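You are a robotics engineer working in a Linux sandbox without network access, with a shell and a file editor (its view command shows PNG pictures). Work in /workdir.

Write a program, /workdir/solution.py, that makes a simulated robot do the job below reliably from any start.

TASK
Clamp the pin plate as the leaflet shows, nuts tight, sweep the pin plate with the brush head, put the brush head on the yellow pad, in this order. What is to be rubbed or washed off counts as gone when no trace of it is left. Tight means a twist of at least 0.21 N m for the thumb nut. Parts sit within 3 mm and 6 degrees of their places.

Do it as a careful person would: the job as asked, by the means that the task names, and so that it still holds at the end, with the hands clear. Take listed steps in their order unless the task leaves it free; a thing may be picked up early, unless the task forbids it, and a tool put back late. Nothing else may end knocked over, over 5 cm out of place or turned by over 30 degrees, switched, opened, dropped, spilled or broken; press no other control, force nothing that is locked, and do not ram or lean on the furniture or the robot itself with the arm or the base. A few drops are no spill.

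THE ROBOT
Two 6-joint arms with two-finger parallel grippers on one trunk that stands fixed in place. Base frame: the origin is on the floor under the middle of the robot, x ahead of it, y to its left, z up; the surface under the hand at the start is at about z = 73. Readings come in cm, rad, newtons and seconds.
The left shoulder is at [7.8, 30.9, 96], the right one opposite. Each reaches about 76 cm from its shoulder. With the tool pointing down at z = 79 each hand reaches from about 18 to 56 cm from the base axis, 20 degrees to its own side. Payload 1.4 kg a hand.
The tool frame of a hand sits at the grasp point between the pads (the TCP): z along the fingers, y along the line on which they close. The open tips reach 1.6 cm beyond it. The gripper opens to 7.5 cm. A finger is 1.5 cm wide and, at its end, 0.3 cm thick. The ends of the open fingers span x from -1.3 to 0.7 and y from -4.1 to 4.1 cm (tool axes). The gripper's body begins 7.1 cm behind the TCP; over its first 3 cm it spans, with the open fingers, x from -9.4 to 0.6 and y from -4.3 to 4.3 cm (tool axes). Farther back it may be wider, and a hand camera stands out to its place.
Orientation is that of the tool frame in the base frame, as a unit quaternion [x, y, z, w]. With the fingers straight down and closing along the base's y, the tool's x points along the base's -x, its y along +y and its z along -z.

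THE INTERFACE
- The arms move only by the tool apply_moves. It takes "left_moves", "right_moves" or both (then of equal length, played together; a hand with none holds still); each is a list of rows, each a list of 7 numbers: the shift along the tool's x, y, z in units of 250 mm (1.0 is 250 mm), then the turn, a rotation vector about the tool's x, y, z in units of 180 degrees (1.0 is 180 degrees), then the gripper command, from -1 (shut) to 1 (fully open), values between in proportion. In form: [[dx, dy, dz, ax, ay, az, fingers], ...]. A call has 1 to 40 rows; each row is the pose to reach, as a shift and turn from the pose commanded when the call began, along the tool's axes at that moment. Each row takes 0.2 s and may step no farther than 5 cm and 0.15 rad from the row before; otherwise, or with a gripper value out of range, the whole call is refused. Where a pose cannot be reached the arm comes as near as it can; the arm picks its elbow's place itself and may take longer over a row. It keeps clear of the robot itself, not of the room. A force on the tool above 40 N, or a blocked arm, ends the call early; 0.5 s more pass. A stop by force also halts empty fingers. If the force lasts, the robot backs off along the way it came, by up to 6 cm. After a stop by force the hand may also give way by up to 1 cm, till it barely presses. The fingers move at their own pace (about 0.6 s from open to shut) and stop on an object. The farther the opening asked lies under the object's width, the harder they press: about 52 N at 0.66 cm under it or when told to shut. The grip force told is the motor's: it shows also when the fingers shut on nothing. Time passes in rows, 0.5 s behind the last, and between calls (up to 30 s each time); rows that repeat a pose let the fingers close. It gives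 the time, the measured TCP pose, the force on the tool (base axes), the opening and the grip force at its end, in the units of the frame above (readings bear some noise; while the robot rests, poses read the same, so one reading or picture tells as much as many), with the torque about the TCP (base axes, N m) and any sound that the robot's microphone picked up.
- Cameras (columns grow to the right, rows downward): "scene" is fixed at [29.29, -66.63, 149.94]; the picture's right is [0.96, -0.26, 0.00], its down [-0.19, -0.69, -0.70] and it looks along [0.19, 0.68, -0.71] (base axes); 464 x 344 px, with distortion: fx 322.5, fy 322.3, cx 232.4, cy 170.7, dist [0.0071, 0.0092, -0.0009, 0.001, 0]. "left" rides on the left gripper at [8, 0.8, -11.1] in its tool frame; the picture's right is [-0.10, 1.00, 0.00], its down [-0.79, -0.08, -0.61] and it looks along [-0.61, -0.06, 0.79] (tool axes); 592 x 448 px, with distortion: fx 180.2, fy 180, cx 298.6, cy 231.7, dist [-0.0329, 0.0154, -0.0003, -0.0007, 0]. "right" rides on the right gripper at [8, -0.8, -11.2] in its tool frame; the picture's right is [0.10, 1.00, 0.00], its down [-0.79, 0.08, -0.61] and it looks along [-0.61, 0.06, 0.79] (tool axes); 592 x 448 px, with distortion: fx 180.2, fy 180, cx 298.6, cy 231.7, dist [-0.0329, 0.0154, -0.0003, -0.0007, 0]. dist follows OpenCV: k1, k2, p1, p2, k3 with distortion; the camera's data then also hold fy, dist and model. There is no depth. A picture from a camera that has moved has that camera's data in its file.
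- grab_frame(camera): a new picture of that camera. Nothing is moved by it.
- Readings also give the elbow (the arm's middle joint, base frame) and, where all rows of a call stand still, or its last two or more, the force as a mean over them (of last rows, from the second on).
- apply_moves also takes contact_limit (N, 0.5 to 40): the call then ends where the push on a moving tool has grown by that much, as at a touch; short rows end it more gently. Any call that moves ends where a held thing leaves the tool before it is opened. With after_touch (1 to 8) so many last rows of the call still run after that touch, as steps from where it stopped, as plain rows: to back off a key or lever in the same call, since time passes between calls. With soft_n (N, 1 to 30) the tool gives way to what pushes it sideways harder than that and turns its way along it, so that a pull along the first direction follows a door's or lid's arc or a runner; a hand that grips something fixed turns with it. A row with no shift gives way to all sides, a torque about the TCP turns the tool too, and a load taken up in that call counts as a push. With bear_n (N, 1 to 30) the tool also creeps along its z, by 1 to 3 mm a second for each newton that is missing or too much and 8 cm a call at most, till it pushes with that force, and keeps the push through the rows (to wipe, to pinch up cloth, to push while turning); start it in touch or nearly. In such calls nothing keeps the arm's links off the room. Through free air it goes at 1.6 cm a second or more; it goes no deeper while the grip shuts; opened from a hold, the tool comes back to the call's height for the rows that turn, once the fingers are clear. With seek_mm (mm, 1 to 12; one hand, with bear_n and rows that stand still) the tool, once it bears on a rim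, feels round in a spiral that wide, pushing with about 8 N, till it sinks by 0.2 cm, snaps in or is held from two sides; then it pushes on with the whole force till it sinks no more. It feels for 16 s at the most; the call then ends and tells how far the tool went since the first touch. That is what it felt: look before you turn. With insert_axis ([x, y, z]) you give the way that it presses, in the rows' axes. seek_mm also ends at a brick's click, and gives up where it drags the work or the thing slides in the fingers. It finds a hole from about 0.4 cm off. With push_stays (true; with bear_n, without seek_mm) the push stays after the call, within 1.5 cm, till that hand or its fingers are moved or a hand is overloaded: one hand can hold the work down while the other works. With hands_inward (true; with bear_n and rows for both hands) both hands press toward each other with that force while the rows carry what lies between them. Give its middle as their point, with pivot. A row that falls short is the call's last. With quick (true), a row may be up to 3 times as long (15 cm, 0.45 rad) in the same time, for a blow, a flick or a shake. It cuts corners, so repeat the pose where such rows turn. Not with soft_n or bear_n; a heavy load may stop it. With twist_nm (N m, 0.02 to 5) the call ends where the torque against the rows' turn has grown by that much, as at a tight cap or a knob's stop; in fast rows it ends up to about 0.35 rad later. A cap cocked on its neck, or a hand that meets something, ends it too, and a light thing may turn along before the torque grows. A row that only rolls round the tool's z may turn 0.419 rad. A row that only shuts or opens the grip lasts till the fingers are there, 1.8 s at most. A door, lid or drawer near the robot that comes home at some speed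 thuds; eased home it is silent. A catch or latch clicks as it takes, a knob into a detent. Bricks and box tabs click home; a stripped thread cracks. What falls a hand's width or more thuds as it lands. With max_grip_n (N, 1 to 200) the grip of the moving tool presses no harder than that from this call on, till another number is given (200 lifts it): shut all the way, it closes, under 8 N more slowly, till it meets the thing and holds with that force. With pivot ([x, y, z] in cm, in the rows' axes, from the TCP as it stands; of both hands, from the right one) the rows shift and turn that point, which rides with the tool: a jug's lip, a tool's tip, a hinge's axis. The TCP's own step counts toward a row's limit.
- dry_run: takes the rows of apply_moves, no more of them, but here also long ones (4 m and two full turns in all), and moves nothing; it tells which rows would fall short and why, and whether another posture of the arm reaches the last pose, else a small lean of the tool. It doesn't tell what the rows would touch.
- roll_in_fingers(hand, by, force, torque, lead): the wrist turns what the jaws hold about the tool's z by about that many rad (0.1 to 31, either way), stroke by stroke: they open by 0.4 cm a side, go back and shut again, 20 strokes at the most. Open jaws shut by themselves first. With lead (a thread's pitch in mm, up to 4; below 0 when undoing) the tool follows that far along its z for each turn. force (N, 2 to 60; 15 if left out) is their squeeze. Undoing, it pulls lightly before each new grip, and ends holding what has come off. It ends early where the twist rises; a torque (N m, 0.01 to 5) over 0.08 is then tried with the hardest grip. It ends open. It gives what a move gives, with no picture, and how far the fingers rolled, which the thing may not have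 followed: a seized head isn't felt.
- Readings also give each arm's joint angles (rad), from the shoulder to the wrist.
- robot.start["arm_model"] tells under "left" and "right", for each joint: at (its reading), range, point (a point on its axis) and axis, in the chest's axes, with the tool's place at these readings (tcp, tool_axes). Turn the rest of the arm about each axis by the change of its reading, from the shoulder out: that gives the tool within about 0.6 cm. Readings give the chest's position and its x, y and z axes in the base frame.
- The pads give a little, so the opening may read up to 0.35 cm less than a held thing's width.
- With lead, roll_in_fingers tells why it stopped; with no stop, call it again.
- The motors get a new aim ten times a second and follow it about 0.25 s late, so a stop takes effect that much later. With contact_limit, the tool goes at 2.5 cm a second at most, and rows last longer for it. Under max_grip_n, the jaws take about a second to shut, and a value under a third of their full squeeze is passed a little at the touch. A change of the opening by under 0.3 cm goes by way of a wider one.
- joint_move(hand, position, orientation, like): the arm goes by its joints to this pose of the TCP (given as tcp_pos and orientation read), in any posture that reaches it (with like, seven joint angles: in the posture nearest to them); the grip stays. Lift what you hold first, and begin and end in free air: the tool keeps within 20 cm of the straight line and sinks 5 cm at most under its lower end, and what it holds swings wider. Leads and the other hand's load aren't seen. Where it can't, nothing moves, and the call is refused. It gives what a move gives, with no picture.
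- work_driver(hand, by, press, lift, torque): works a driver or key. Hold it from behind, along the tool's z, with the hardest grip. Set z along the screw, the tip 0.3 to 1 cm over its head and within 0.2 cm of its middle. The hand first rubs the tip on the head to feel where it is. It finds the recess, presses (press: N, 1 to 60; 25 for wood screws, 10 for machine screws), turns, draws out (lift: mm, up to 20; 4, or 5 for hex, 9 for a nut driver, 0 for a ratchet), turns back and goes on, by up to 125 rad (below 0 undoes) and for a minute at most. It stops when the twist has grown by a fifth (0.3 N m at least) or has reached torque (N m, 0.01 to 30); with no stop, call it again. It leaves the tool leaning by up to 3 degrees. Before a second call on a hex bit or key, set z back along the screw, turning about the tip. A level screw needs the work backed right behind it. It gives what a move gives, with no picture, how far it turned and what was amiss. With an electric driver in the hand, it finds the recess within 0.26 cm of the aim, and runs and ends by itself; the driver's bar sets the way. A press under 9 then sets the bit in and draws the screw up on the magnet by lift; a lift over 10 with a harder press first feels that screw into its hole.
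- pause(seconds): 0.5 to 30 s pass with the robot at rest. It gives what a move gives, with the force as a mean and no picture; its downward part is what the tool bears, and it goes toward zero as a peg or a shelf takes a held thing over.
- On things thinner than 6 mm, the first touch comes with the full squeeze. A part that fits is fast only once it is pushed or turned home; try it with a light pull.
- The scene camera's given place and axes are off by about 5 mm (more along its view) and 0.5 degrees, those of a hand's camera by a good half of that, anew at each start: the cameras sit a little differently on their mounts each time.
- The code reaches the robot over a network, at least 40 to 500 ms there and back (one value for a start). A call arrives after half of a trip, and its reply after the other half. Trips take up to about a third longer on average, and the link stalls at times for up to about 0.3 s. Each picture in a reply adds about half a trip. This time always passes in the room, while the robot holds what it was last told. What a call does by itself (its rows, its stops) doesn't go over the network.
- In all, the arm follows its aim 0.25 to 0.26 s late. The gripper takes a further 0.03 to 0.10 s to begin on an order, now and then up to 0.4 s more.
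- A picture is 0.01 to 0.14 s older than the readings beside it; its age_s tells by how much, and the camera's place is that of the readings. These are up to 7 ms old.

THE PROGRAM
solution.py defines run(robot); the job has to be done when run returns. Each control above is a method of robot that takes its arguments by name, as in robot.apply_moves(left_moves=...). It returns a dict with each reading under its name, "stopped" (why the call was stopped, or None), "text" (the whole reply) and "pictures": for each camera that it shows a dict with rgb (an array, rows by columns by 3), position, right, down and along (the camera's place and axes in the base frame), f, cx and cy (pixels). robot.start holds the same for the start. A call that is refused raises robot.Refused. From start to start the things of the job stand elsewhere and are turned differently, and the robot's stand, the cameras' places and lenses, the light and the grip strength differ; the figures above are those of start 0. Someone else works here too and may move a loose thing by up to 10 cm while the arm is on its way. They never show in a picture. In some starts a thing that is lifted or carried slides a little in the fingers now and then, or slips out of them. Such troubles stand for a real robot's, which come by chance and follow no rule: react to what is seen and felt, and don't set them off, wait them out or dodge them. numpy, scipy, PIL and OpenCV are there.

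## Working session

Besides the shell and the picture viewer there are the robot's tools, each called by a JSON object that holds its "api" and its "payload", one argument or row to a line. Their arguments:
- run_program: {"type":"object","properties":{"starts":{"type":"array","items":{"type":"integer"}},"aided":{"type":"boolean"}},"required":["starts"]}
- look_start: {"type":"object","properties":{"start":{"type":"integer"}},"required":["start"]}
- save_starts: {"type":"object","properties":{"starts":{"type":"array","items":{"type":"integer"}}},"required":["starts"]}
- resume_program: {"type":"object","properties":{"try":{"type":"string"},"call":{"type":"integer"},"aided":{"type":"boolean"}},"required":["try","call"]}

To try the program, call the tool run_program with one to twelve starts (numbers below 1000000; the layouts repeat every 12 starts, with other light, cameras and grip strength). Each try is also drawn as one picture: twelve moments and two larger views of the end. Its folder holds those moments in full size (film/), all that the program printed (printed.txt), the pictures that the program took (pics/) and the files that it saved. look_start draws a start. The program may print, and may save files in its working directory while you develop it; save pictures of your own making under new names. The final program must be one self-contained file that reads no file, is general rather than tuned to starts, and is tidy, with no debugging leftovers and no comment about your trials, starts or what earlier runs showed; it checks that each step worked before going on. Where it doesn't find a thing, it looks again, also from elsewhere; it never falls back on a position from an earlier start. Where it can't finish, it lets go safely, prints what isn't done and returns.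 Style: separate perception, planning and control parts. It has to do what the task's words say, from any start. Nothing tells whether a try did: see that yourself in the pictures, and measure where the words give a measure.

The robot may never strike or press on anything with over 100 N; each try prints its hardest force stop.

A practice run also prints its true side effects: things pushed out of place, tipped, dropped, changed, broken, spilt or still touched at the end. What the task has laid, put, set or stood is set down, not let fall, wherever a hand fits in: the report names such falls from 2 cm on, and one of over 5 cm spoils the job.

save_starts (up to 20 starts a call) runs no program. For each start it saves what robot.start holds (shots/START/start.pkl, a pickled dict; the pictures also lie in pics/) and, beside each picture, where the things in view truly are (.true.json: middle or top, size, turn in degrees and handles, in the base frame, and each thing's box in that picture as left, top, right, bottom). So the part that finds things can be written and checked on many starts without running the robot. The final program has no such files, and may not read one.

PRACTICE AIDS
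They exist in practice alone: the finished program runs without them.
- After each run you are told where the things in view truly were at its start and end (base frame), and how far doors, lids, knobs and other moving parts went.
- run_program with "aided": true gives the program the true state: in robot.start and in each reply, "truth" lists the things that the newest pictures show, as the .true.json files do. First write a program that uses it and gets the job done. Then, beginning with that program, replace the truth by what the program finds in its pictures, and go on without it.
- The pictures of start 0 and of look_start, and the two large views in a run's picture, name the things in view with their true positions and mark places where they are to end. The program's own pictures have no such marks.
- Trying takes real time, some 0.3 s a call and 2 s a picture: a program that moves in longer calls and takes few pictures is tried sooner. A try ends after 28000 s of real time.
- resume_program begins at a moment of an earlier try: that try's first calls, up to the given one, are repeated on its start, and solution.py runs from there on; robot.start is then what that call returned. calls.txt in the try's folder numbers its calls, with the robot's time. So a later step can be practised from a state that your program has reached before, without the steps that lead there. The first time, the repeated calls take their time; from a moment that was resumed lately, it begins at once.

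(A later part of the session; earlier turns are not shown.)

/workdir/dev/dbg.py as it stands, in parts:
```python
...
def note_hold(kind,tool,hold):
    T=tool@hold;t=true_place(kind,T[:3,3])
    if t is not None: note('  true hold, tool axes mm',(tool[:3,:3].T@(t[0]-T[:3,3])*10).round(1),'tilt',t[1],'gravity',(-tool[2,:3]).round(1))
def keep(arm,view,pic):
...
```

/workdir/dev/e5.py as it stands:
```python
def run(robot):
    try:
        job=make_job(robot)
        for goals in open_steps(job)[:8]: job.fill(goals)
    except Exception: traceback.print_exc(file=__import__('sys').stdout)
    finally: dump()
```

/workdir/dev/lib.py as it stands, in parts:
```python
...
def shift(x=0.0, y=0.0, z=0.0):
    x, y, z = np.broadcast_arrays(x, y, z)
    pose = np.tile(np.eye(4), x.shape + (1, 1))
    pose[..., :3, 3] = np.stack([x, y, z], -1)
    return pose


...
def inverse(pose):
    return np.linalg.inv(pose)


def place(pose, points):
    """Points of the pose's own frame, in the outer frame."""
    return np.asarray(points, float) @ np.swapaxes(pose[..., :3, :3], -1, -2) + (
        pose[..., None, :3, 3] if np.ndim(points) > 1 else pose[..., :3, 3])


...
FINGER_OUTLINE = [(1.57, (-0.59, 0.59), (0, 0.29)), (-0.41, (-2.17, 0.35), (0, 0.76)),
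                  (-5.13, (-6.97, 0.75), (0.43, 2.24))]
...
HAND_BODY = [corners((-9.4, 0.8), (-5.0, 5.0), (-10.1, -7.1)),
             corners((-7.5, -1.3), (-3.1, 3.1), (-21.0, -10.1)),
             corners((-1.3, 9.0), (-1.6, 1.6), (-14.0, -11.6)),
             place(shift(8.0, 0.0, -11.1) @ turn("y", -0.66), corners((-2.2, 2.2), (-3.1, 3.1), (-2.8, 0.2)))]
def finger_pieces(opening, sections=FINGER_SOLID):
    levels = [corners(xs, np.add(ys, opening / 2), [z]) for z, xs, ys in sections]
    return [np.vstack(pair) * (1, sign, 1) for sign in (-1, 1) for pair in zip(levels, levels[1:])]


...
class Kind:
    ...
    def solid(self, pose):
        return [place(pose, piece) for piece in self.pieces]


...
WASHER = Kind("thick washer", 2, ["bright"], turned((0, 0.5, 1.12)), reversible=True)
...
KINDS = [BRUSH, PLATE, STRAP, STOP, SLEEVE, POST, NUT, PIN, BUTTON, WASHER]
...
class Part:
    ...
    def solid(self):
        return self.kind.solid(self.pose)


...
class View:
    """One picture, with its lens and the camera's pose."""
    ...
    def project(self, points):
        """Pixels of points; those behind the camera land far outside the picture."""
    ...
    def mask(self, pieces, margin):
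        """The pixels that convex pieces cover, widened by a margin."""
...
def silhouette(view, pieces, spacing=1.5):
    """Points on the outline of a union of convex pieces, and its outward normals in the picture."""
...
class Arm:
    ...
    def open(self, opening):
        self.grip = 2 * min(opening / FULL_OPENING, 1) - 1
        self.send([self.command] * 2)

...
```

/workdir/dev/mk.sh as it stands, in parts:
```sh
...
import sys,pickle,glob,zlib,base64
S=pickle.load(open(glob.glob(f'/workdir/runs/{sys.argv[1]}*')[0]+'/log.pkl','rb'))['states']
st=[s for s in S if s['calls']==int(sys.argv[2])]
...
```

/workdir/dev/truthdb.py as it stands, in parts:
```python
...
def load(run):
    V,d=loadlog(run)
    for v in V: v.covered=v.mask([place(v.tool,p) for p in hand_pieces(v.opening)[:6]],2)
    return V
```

```bash
cd /workdir/runs; grep -v "settle" 017_start4/printed.txt | cut -c1-170 | head -24; echo; grep -E "==|SETBACK|lowered|rocked|sits|stopped|sound|true hold" 017_start9/printed.txt | sed -e 's/ | err.*//' -e 's/gravity.*//' -e 's/, tool axes mm//' -e 's/  */ /g' | cut -c1-150 | awk '$1<640'
```

```text
  29 p15 == t=44 real=100 rest button left 2.0 [ 3.7 41.3  2. ] lean  5 hd   23 pit   5 jaw   0 -> [1.5 5.8 3.7] lean  5 hd  -30 pit   5 jaw   0 
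  31 p16 refit rest button merit 1.29 mm [ 0.4  0.2 -0.3] deg [ 0.8 -1.5  0. ] at [ 3.7 41.3  2. ] tilt 2 | err mm [ 0.2  0.2 -0.3] true tilt 0
  34 p17 refit rest button merit 1.37 mm [ 0.  -0.1  0.3] deg [-0.8  1.5  0. ] at [ 3.7 41.3  2. ] tilt 0 | err mm [ 0.2  0.2 -0. ] true tilt 0
  34 p17 at grasp mm [-0.4 -0.5  1.5] deg [ 0.8 -1.5 -0.1]
  35 p17 shut 1.27 1.36
  36 p18    low share 0.42
  36 p18   true hold, tool axes mm [ 0.8 -0.5 -0.2] tilt 0 gravity [ 0.1 -0.   1. ]
  39 p19   in hand 0.20 mm [-0.2 -0.1 -0.1] deg [ 0.2 -0.2 -0. ] at [1.4 5.9 6.1] tilt 0 | err mm [ 1.2 -0.4  0.1] true tilt 0
  39 p19   in hand 0.45 mm [-1.2 -0.2  2.5] deg [ 0.3 -7.  -0. ] at [1.5 5.8 5.9] tilt 7 | err mm [ 2.3 -1.  -2.4] true tilt 0
  39 p19   true hold, tool axes mm [ 1.1 -0.4 -0.2] tilt 0 gravity [0.1 0.  1. ]
  43 p19 lowered left 1.07 True [-1.8, 1.3, -0.1] mm [ 0.8 -0.7 10.7] deg [-0.3  0.1  0.1]
  45 p20   in hand 0.57 mm [ 0.7 -0.   0.2] deg [-0.  -0.5 -0. ] at [1.6 5.8 6.3] tilt 1 | err mm [ 1.3 -1.  -0.9] true tilt 6
  45 p20   in hand 0.32 mm [ 0.9 -0.1  0.1] deg [ 0.1 -0.8 -0. ] at [1.6 5.8 6.3] tilt 1 | err mm [ 1.1 -1.  -0.8] true tilt 6
  45 p20   true hold, tool axes mm [ 2.3  0.2 -0.7] tilt 6 gravity [0. 0. 1.]
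  50 p20 lowered left 1.27 True [0.1, -0.1, -0.8] mm [-0.2 -0.8 12.7] deg [-0.1  0.2 -0. ]
  52 p21   in hand 0.43 mm [-0.2 -0.1  0. ] deg [-0.1 -0.3 -0. ] at [1.5 5.8 6.2] tilt 0 | err mm [ 1.3 -2.2 -1.7] true tilt 7
  52 p21   in hand 0.62 mm [-0.4 -0.2  0. ] deg [ 0.6 -4.2 -0. ] at [1.5 5.8 6.2] tilt 4 | err mm [ 1.4 -2.4 -1.7] true tilt 7
  52 p21   true hold, tool axes mm [ 2.1  1.2 -1.7] tilt 7 gravity [-0. -0.  1.]
  57 p21 lowered left 1.25 True [-1.3, 1.2, -0.2] mm [-6.9  2.6 12.5] deg [-1.  -1.7 -0.4]
  59 p22   in hand 0.42 mm [0.1 0.  0. ] deg [0.1 0.2 0. ] at [1.1 6.1 5.9] tilt 3 | err mm [ 4.  -2.2 -2.7] true tilt 28
  59 p22   in hand 0.21 mm [ 1.9  0.  -0. ] deg [ 0.  20.1  0.3] at [0.9 6.2 5.9] tilt 17 | err mm [ 2.4 -1.3 -2.6] true tilt 28
  59 p22   true hold, tool axes mm [ 4.7 -0.  -2.5] tilt 28 gravity [-0. -0.  1.]
  64 p22 lowered left 0.90 True [0.7, -0.9, -1.6] mm [-8.   3.9  9. ] deg [-0.7 -0.7  0. ]
  66 p23    low share 0.01

 29 p15 == t=51 real=112 rest button left 2.0 [ 7. 38. 2.] lean 5 hd 17 pit 5 jaw -0 -> [1.5 5.8 3.7] lean 5 hd -30 pit 5 jaw 0 
 36 p18 true hold [-0.7 -0.3 -0.9] tilt 0 
 39 p19 true hold [-0.4 -0.2 -1.5] tilt 0 
 41 p19 lowered left 0.01 True [-1.0, 0.3, 0.6] mm [ 0.2 -0.5 0.1] deg [ 0. -0.2 0.2]
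 44 p20 sits rest button rating 0.57 agreement 0.73 mm [ 0.1 -0.6 -0. ] deg [-0. -0. 0.] at [1.5 5.8 3.7] tilt 0
 44 p20 == t=108 real=182 rest button left 3.4 [17.6 8.7 1.2] lean 35 hd -36 pit 35 jaw -0 -> [-1.5 -5.8 3.7] lean 35 hd -45 pit 35 jaw 0 
 51 p23 true hold [ 0. 1.1 -0.1] tilt 0 
 54 p24 true hold [-0.3 -0. 1.6] tilt 1 
 57 p24 lowered left 0.06 True [-1.5, 0.8, 1.3] mm [0.2 0.6 0.6] deg [ 0.2 0.4 -0.3]
 60 p25 sits rest button rating 0.52 agreement 0.71 mm [ 0.8 -0.8 -0. ] deg [0. 0. 0.] at [-1.5 -5.8 3.7] tilt 0
 60 p25 == t=132 real=224 locating pin left 2.1 [ 3.3 36.7 2.6] lean 0 hd 18 pit 0 jaw 0 -> [-1.5 5.8 4.3] lean 0 hd -15 pit 0 jaw 0 
 67 p28 true hold [ 0.6 -0.4 -0.8] tilt 0 
 70 p29 true hold [ 0.9 -0.1 -1.7] tilt 0 
 72 p29 lowered left 0.05 True [-1.0, 0.3, -0.3] mm [ 0.6 -0.5 0.5] deg [-0. -0.2 -0.1]
 75 p30 sits locating pin rating 0.48 agreement 0.61 mm [-0.1 0. 0. ] deg [0.1 0.1 0. ] at [-1.5 5.8 4.3] tilt 0
 75 p30 == t=163 real=273 locating pin left 2.8 [11.8 16.3 2.6] lean 15 hd -9 pit 15 jaw -0 -> [ 1.5 -5.8 4.3] lean 15 hd -30 pit 15 jaw 0 
 82 p33 true hold [-0.3 -0.3 -1.5] tilt 0 
 85 p34 true hold [ 0.3 0.9 -0.5] tilt 1 
 90 p34 lowered left -0.15 True [-0.2, 0.1, 0.1] mm [-3.2 1.7 -1.5] deg [ 0.3 0.6 -0.1]
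 93 p35 sits locating pin rating 0.50 agreement 0.42 mm [ 0. -0.4 -0. ] deg [-0.1 0.1 0. ] at [ 1.5 -5.8 4.3] tilt 0
 93 p35 == t=191 real=321 stop pin left 0.1 [-2.9 41.3 2.7] lean 10 hd 25 pit 10 jaw 0 -> [3.9 2.8 4.5] lean 10 hd -30 pit 10 jaw 0 
 101 p38 true hold [-0.4 -0. -0.5] tilt 1 
 104 p39 true hold [-0.5 0.5 -1.2] tilt 0 
 109 p39 lowered left 0.15 True [-4.5, 1.7, -0.9] mm [0.2 0.1 1.5] deg [0.5 0.4 0.1]
 112 p40 sits stop pin rating 0.79 agreement 0.64 mm [ 0.1 -0.2 0. ] deg [-0.1 0.3 0. ] at [3.9 2.8 4.5] tilt 0
 112 p40 == t=227 real=367 stop pin left 0.4 [14.3 32.2 2. ] lean 20 hd 8 pit 20 jaw 0 -> [ 3.9 -2.8 4.5] lean 20 hd -30 pit 20 jaw 0 
 119 p43 true hold [-2.5 -0.8 -3.8] tilt 0 
 122 p44 true hold [-2.7 -0.2 -3.5] tilt 0 
 125 p44 lowered left 1.34 True [2.2, -1.5, 4.7] mm [ 0.1 -0.9 13.4] deg [ 0.2 0.3 -0.2]
 127 p45 true hold [-1.4 0.6 1. ] tilt 1 
 131 p45 lowered left 1.26 True [-1.3, 1.8, -0.5] mm [ 1.5 -0.4 12.6] deg [0. 0.2 0.1]
 133 p46 true hold [-0.4 -0.6 -0.2] tilt 0 
 135 p46 lowered left 1.18 True [-3.1, 1.4, -0.7] mm [ 0.9 -1.1 11.8] deg [ 0.2 0.5 -0.1]
 137 p47 true hold [-0.8 -0.5 2.1] tilt 1 
 140 p47 lowered left 1.21 True [2.0, -1.5, 3.4] mm [-0.1 -0.2 12.1] deg [ 0.3 0.4 -0. ]
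 142 p48 true hold [-1.4 0.1 1.8] tilt 1 
 146 p48 lowered left 0.21 True [1.9, -1.8, 3.5] mm [-1.1 -1.5 2.1] deg [ 0. 0.3 -0.1]
 149 p49 sits stop pin rating 0.77 agreement 0.69 mm [ 0.1 -0.5 0. ] deg [ 0.2 -0.1 0. ] at [ 3.9 -2.8 4.5] tilt 0
 149 p49 == t=284 real=460 heel post right 0.9 [13.1 -6.9 3.3] lean 30 hd 42 pit 30 jaw -0 -> [ 0. -13.4 5. ] lean 30 hd 75 pit 30 jaw 0 
 157 p52 true hold [0.8 0.2 0.2] tilt 1 
 160 p53 true hold [1.7 0.3 0.5] tilt 2 
 164 p53 lowered left 1.10 True [-2.0, -1.7, -0.2] mm [ 0.1 0.9 11. ] deg [-0.5 -0.2 0.1]
 166 p54 true hold [ 2.2 -1. -1. ] tilt 0 
 170 p54 lowered left 1.15 True [-1.9, -1.0, -0.4] mm [-0.3 0.1 11.5] deg [-0.3 -0. 0.1]
 172 p55 true hold [ 2.1 -0.6 -0.5] tilt 1 
 177 p55 lowered left 1.16 True [-1.3, -1.0, -0.2] mm [ 0.2 0.4 11.6] deg [-0.1 -0.1 0.3]
 179 p56 true hold [ 1. -0. -0.1] tilt 1 
 181 p56 lowered left 1.13 True [-2.2, -0.2, -0.4] mm [ 0.1 0. 11.3] deg [-0.1 0.2 0.4]
 183 p57 true hold [ 1.1 -0.3 0.7] tilt 2 
 187 p57 lowered left 0.09 True [-1.0, -1.0, 4.8] mm [-0.4 -0.8 0.9] deg [-0.3 0.3 0.2]
 190 p58 sits heel post rating 0.71 agreement 0.50 mm [ 0. 1.3 -0. ] deg [ 0.1 -0.1 0. ] at [ 0. -13.4 5. ] tilt 0
 190 p58 == t=353 real=566 heel post left 1.5 [19.3 5.1 2.5] lean 40 hd -20 pit 40 jaw -0 -> [ 0. 13.4 5. ] lean 40 hd -60 pit 40 jaw 0 
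 203 p61 true hold [-1. 0.7 0.5] tilt 0 
 206 p62 true hold [-0.4 -0.6 0.9] tilt 1 
 210 p62 lowered left 0.08 True [0.0, -0.4, 0.4] mm [-0.4 -1.4 0.8] deg [0.2 0.4 0.1]
 213 p63 sits heel post rating 0.65 agreement 0.73 mm [ 0.4 -1.7 0. ] deg [ 0. -0. 0.] at [ 0. 13.4 5. ] tilt 0
 213 p63 == t=396 real=623 buffer sleeve right 2.1 [ 10.7 -11.7 2.1] lean 20 hd 13 pit 20 jaw -0 -> [ 0. -10.2 5.1] lean 20 hd 90 pit 20 jaw 0 
 222 p66 true hold [-1.7 -0. 0. ] tilt 0 
 225 p67 true hold [-1.3 0.4 -0.1] tilt 1 
 227 p67 lowered left 6.03 True [-1.3, -1.7, 0.2] mm [ 0.8 0.4 60.3] deg [ 0.4 -0.5 0.4]
 229 p68 true hold [ 4.1 -0.2 -1.1] tilt 3 
 233 p68 lowered left 6.42 True [-1.1, 0.1, -0.2] mm [-0. -0.1 64.2] deg [ 0.5 -0.3 0.5]
 235 p69 true hold [-0.5 -0.1 -0.1] tilt 13 
 238 p69 lowered left 6.36 True [0.0, 1.5, 2.3] mm [-0.5 0.1 63.6] deg [ 0. -0.3 0.4]
 240 p70 true hold [-0.3 -0. -0.3] tilt 12 
 242 p70 lowered left 6.37 True [-1.2, -1.2, -0.3] mm [ 0.3 0.1 63.7] deg [ 0.2 -0.5 0.6]
 244 p71 true hold [-0.7 0.2 0.2] tilt 12 
 246 p71 lowered left 5.24 True [-1.2, -1.8, 0.1] mm [ 0.5 -0.1 52.4] deg [ 0.6 -0.6 0.6]
 247 p71 rocked left 5.15 True [-2.3, -2.2, 0.3] mm [ 0.3 0.3 51.5] deg [-0.4 -0.9 0.1]
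 249 p72 true hold [-0.9 0.2 0.8] tilt 13 
 254 p72 lowered left 5.25 True [0.2, -0.9, 0.1] mm [ 1.6 -0.4 52.5] deg [-0.1 -1.5 -0. ]
 255 p72 rocked left 5.02 True [-2.1, -2.3, 2.3] mm [ 1.4 -0.1 50.2] deg [-0.6 -0.3 0.1]
 256 p72 rocked left 5.00 True [-3.0, -1.6, 1.9] mm [ 1.2 -0.2 50. ] deg [-1. -0.3 -0.1]
 258 p73 true hold [-1.3 -0.2 0.1] tilt 10 
 261 p73 lowered left 5.06 True [-1.5, -2.1, -1.7] mm [ 1.3 0.2 50.6] deg [-0.3 -0.3 -0.1]
 262 p73 rocked left 4.83 True [-3.2, -1.5, 0.3] mm [ 0.8 1.1 48.3] deg [-1.1 -0. -0.2]
 263 p73 rocked left -0.04 False [1.2, 1.0, 8.2] mm [ 0.5 0.2 -0.4] deg [-1.3 -1.6 0.1]
 266 p74 sits buffer sleeve rating 0.43 agreement 0.60 mm [0.3 0.6 0. ] deg [0. 0. 0.] at [ 0. -10.2 5.1] tilt 0
 266 p74 == t=499 real=804 buffer sleeve right 2.6 [ 17.6 -21.2 1.4] lean 35 hd 24 pit 35 jaw -2 -> [ 0. 10.2 5.1] lean 30 hd 60 pit 30 jaw -0 
 275 p77 true hold [ 0.4 -0.5 -1.2] tilt 1 
 278 p78 true hold [ 0.2 -0.2 -1.4] tilt 2 
 283 p78 lowered left -0.07 True [-2.3, -1.4, -0.2] mm [ 1.4 1.6 -0.7] deg [ 0.1 -0.5 -0.1]
 286 p79 sits buffer sleeve rating 0.54 agreement 0.69 mm [0.7 1.3 0. ] deg [ 0. -0. 0.] at [ 0. 10.2 5.1] tilt 0
 286 p79 == t=538 real=868 pin plate right 3.0 [ 9.2 -26.8 1.7] lean 20 hd 90 pit 20 jaw 1 -> [0. 0. 5.8] lean 20 hd 90 pit 20 jaw 0 
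 294 p82 true hold [ 0.9 -0.4 -0.7] tilt 0 
 297 p83 true hold [0.2 0.5 0.3] tilt 1 
 300 p83 lowered left 0.04 True [0.7, 0.4, 1.4] mm [0.5 0.3 0.4] deg [-0.3 -0. 0.3]
 303 p84 sits pin plate rating 0.38 agreement 0.67 mm [ 0.5 0.3 -0. ] deg [-0.1 -0.1 0.1] at [0. 0. 5.8] tilt 0
 303 p84 == t=567 real=923 strap clamp right 4.0 [ -4.1 -35.1 1.4] lean 0 hd 90 pit -0 jaw 0 -> [ 0. -10.8 7.4] lean 0 hd 90 pit 0 jaw 0 
 310 p87 true hold [ 0.4 -0.7 -0.4] tilt 0 
 313 p88 true hold [ 0.8 0.1 -0.3] tilt 1 
 317 p88 lowered left 3.71 True [1.9, 0.9, 2.5] mm [ 0.4 0.2 37.1] deg [-0.2 -0.5 0.1]
 319 p89 true hold [-1.5 -0.2 -0. ] tilt 3 
 322 p89 lowered left 0.13 True [1.8, 2.2, 2.0] mm [ 0.2 -0.9 1.3] deg [ 0.1 -0.4 0.2]
 325 p90 sits strap clamp rating 0.65 agreement 0.67 mm [ 0.3 -0.3 -0. ] deg [-0.2 0. 0.3] at [ 0. -10.8 7.4] tilt 0
 325 p90 == t=604 real=989 strap clamp right 16.6 [ -4.2 -22.4 1.4] lean 0 hd -90 pit -0 jaw -0 -> [-13.5 -6. 1.4] lean 0 hd -0 pit 0 jaw 0 STOP
 332 p93 true hold [ 0. 0.3 -0.2] tilt 0 
 335 p94 true hold [ 0.7 0.2 -0.4] tilt 1 
 337 p94 lowered left -0.03 True [0.2, 0.0, 0.5] mm [-0.4 -0.2 -0.3] deg [ 0.2 -0.2 0.1]
 340 p95 == t=633 real=1030 strap clamp left 3.7 [-13.5 -6. 1.4] lean 0 hd 0 pit 0 jaw 0 -> [ 0. 10.8 7.4] lean 0 hd -90 pit 0 jaw 0 
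 348 p98 true hold [-1.2 -0.1 -1.4] tilt 0 
 351 p99 true hold [-0.9 -0.4 -1.7] tilt 0 
 355 p99 lowered left -0.07 True [-0.4, 0.1, 0.3] mm [ 0.9 -0.3 -0.7] deg [-0.2 -0.1 -0.1]
 358 p100sits strap clamp rating 0.65 agreement 0.78 mm [ 0.5 -0.8 -0. ] deg [ 0.2 0. -0.3] at [ 0. 10.8 7.4] tilt 0
 358 p100== t=668 real=1090 thick washer right 2.2 [ -9.9 -26.5 1.9] lean 5 hd 10 pit 5 jaw -0 -> [ 0. -10.2 8.7] lean 5 hd 30 pit 5 jaw 0 
 366 p103 true hold [ 0.4 0.4 -1.5] tilt 0 
 369 p104 true hold [ 0.8 0.1 -1.4] tilt 0 
 374 p104lowered left 0.07 True [-2.4, -0.8, -1.0] mm [0.6 0.5 0.7] deg [ 0. -0.2 0.1]
 377 p105sits thick washer rating -0.37 agreement 0.38 mm [ 0.1 0.1 -0. ] deg [-0. -0. 0.] at [ 0. -10.2 8.2] tilt 0
 383 p108sits thick washer rating -0.31 agreement 0.35 mm [0.7 0. 0. ] deg [-0. -0. 0.] at [ 0. -10.2 8.2] tilt 0
 383 p108SETBACK the thick washer is not in its place
 412 p122== t=778 real=1214 thick washer right 2.2 [ -9.9 -21. 1.9] lean 5 hd 15 pit 5 jaw -0 -> [ 0. -10.2 8.7] lean 5 hd 30 pit 5 jaw 0 
 420 p125 true hold [ 1.1 0.2 -0.9] tilt 0 
 423 p126 true hold [ 0.7 -0.2 -0.5] tilt 1 
 427 p126lowered left 0.45 True [0.6, 0.8, 2.9] mm [0.9 0.3 4.5] deg [-0.3 -0.4 0.2]
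 428 p126rocked left 0.25 False [-2.0, -0.4, 10.1] mm [ 1.3 -0.6 2.5] deg [ 0.3 0.2 -0.3]
 429 p126rocked left 0.25 False [-1.9, -0.3, 9.6] mm [ 1.3 -0.8 2.5] deg [ 0.8 -0.9 -0.2]
 432 p127sits thick washer rating -0.34 agreement 0.21 mm [0.6 0.3 0. ] deg [-0. 0. 0.] at [ 0. -10.2 8.2] tilt 0
 438 p130sits thick washer rating -0.30 agreement 0.23 mm [0.2 0. 0. ] deg [-0. 0. 0.] at [ 0. -10.2 8.2] tilt 0
 438 p130SETBACK the thick washer is not in its place
 467 p144== t=888 real=1401 thick washer right 4.4 [ -9.9 -20.8 1.8] lean 9 hd 15 pit 6 jaw -7 -> [ 0. -10.2 8.7] lean 60 hd 30 pit 60 jaw 0 
 476 p148SETBACK something has moved
 505 p162== t=965 real=1523 thick washer right 2.7 [ -9.9 -26.5 1.7] lean 13 hd 1 pit -12 jaw -1 -> [ 0. -10.2 8.7] lean 20 hd 30 pit 20 jaw 0 
 508 p163SETBACK the thick washer lies otherwise than it seemed
 537 p177== t=1030 real=1624 thick washer right 3.2 [ -9.9 -26.5 1.7] lean 4 hd -1 pit -4 jaw 2 -> [ 0. -10.2 8.7] lean 40 hd 30 pit 40 jaw 0 
 552 p182SETBACK the fingers did not shut on the thick washer
 581 p196== t=1115 real=1751 thick washer right 2.8 [ -9.9 -26.6 1.6] lean 12 hd 12 pit -11 jaw 3 -> [ 0. -10.2 8.7] lean 20 hd 30 pit 20 jaw 0 
 584 p197SETBACK the thick washer lies otherwise than it seemed
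 613 p211== t=1180 real=1835 thick washer right 3.2 [ -9.9 -26.5 1.6] lean 4 hd -4 pit -4 jaw -1 -> [ 0. -10.2 8.7] lean 40 hd 30 pit 40 jaw 0 
 628 p216SETBACK the fingers did not shut on the thick washer
```

```bash
cd /workdir/dev; cat vis.py; cat > vis.py <<'E'
import pickle,glob,numpy as np,cv2
from lib import *
np.set_printoptions(precision=2,suppress=True,linewidth=200)
KN={k.name:k for k in KINDS}
def loadlog(run):
    D=pickle.load(open(glob.glob(f'/workdir/runs/{run}*')[0]+'/log.pkl','rb'));L=D['log']
    for e in L: e['BT']=D['states'][0]['BT']
    return L
def viewof(e):
    p=dict(e['pic']);p['rgb']=cv2.imdecode(p['rgb'],1);v=View(p,e['pose']);v.raw=p['rgb'];v.tool=e['tool'];v.placed=True
    m=inverse(e['tool'])@e['pose'];v.pose=m
    v.covered=v.mask(finger_pieces(e['opening'],FINGER_OUTLINE)+finger_pieces(e['opening'])[1::2]+HAND_BODY[:2],1);v.pose=e['pose'];return v
def truths(e,name): return [(place(inverse(e['BT']),t['centre']),t) for t in e['truth'] or [] if t['name']==name]
def crop(v,at,half=40,z=4,sets=(),label='',gamma=.8,dots=()):
    c=np.round(v.project(np.array(at,float))).astype(int) if len(at)==3 else np.array(at)
    M=np.array([[z,0,-z*(c[0]-half)+z/2-.5],[0,z,-z*(c[1]-half)+z/2-.5]],float)
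    im=cv2.warpAffine((255*(v.raw/255.)**gamma).astype(np.uint8),M,(2*half*z,2*half*z),flags=cv2.INTER_CUBIC)
    for pieces,col in zip(sets,[(255,0,255),(0,255,0),(255,255,0),(0,255,255)]):
        pts,_=silhouette(v,pieces,1.5)
        for p in v.project(pts)@M[:,:2].T+M[:,2]: cv2.circle(im,tuple(np.round(p).astype(int)),1,col,-1)
    for d in dots: cv2.circle(im,tuple(np.round(M[:,:2]@v.project(np.array(d,float))+M[:,2]).astype(int)),2,(255,0,0),-1)
    cv2.putText(im,label,(3,14),0,.45,(255,255,0),1);return im
def sheet(ims,cols=4,name='a'):
    while len(ims)%cols: ims.append(np.zeros_like(ims[0]))
    cv2.imwrite(f'/workdir/pics/{name}.png',np.vstack([np.hstack(ims[i:i+cols]) for i in range(0,len(ims),cols)])[...,::-1])
E
mkdir -p ../pics; python - <<'E'
from vis import *
ims=[]
for run,ps in(('017_start4',(19,22)),('017_start9',(19,29,44,53,67,69,88,104,83,105))):
    L=loadlog(run)
    for p in ps:
        e=L[p];v=viewof(e)
        if e['held']: k=KN[e['held']];T=e['tool']@e['hold']
        else: k=WASHER;T=shift(0,-10.2,8.2)
        ims.append(crop(v,T[:3,3],36,4,[k.solid(T)],f'{run[-1]} p{p} {k.name}'))
sheet(ims)
E
```

```text
from lib import *
import pickle,glob,time,sys
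np.set_printoptions(precision=2,suppress=True,linewidth=170)
D=np.radians
def loadlog(run):
    d=pickle.load(open(glob.glob(f'/workdir/runs/{run}*')[0]+'/log.pkl','rb'));V=[]
    for e in d['log']:
        v=View(e['pic'],e['pose']);v.__dict__.update({k:x for k,x in e.items() if k!='pose'});v.rgb=e['pic']['rgb'];V.append(v)
    return V,d
def crop(v,centre,half,s=4,pieces=(),pts=(),gamma=1.0,text=None,flip=True):
    """centre: 3D point or pixel"""
    c=v.project(np.array(centre,float)) if len(centre)==3 else np.array(centre,float)
    hw,hh=(half,half) if np.isscalar(half) else half
    sg=-1 if flip else 1
    M=np.array([[sg*s,0,hw*s-sg*s*c[0]],[0,sg*s,hh*s-sg*s*c[1]]],float)
    im=cv2.warpAffine(np.ascontiguousarray(v.rgb[...,::-1]),M,(int(2*hw*s),int(2*hh*s)),flags=cv2.INTER_CUBIC)
    if gamma!=1: im=(255*(im/255.)**gamma).astype('u1')
    f=lambda P:(v.project(np.array(P,float))@M[:,:2].T+M[:,2])
    for p in pieces:
        if ((p-v.eye)@v.pose[:3,2]).max()<.5: continue
        h=cv2.convexHull(f(p).astype('f4'));cv2.polylines(im,[np.round(h*8).astype('i4')],True,(255,0,255),1,cv2.LINE_AA,3)
    for p in (f(pts) if len(pts) else []): cv2.circle(im,tuple(np.clip(np.round(p*8),-9999,99999).astype(int).tolist()),8,(0,255,255),-1,cv2.LINE_AA,3)
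    if text: cv2.putText(im,str(text),(3,14),0,.5,(0,0,0),3);cv2.putText(im,str(text),(3,14),0,.5,(255,255,255),1)
    return im
def sheet(ims,cols,name='a'):
    ims=list(ims);h=max(i.shape[0] for i in ims);w=max(i.shape[1] for i in ims)
    ims=[cv2.copyMakeBorder(i,0,h-i.shape[0],0,w-i.shape[1],0) for i in ims]
    while len(ims)%cols: ims.append(ims[0]*0)
    cv2.imwrite(f'/workdir/pics/{name}.png',np.vstack([np.hstack(ims[i:i+cols]) for i in range(0,len(ims),cols)]))
```

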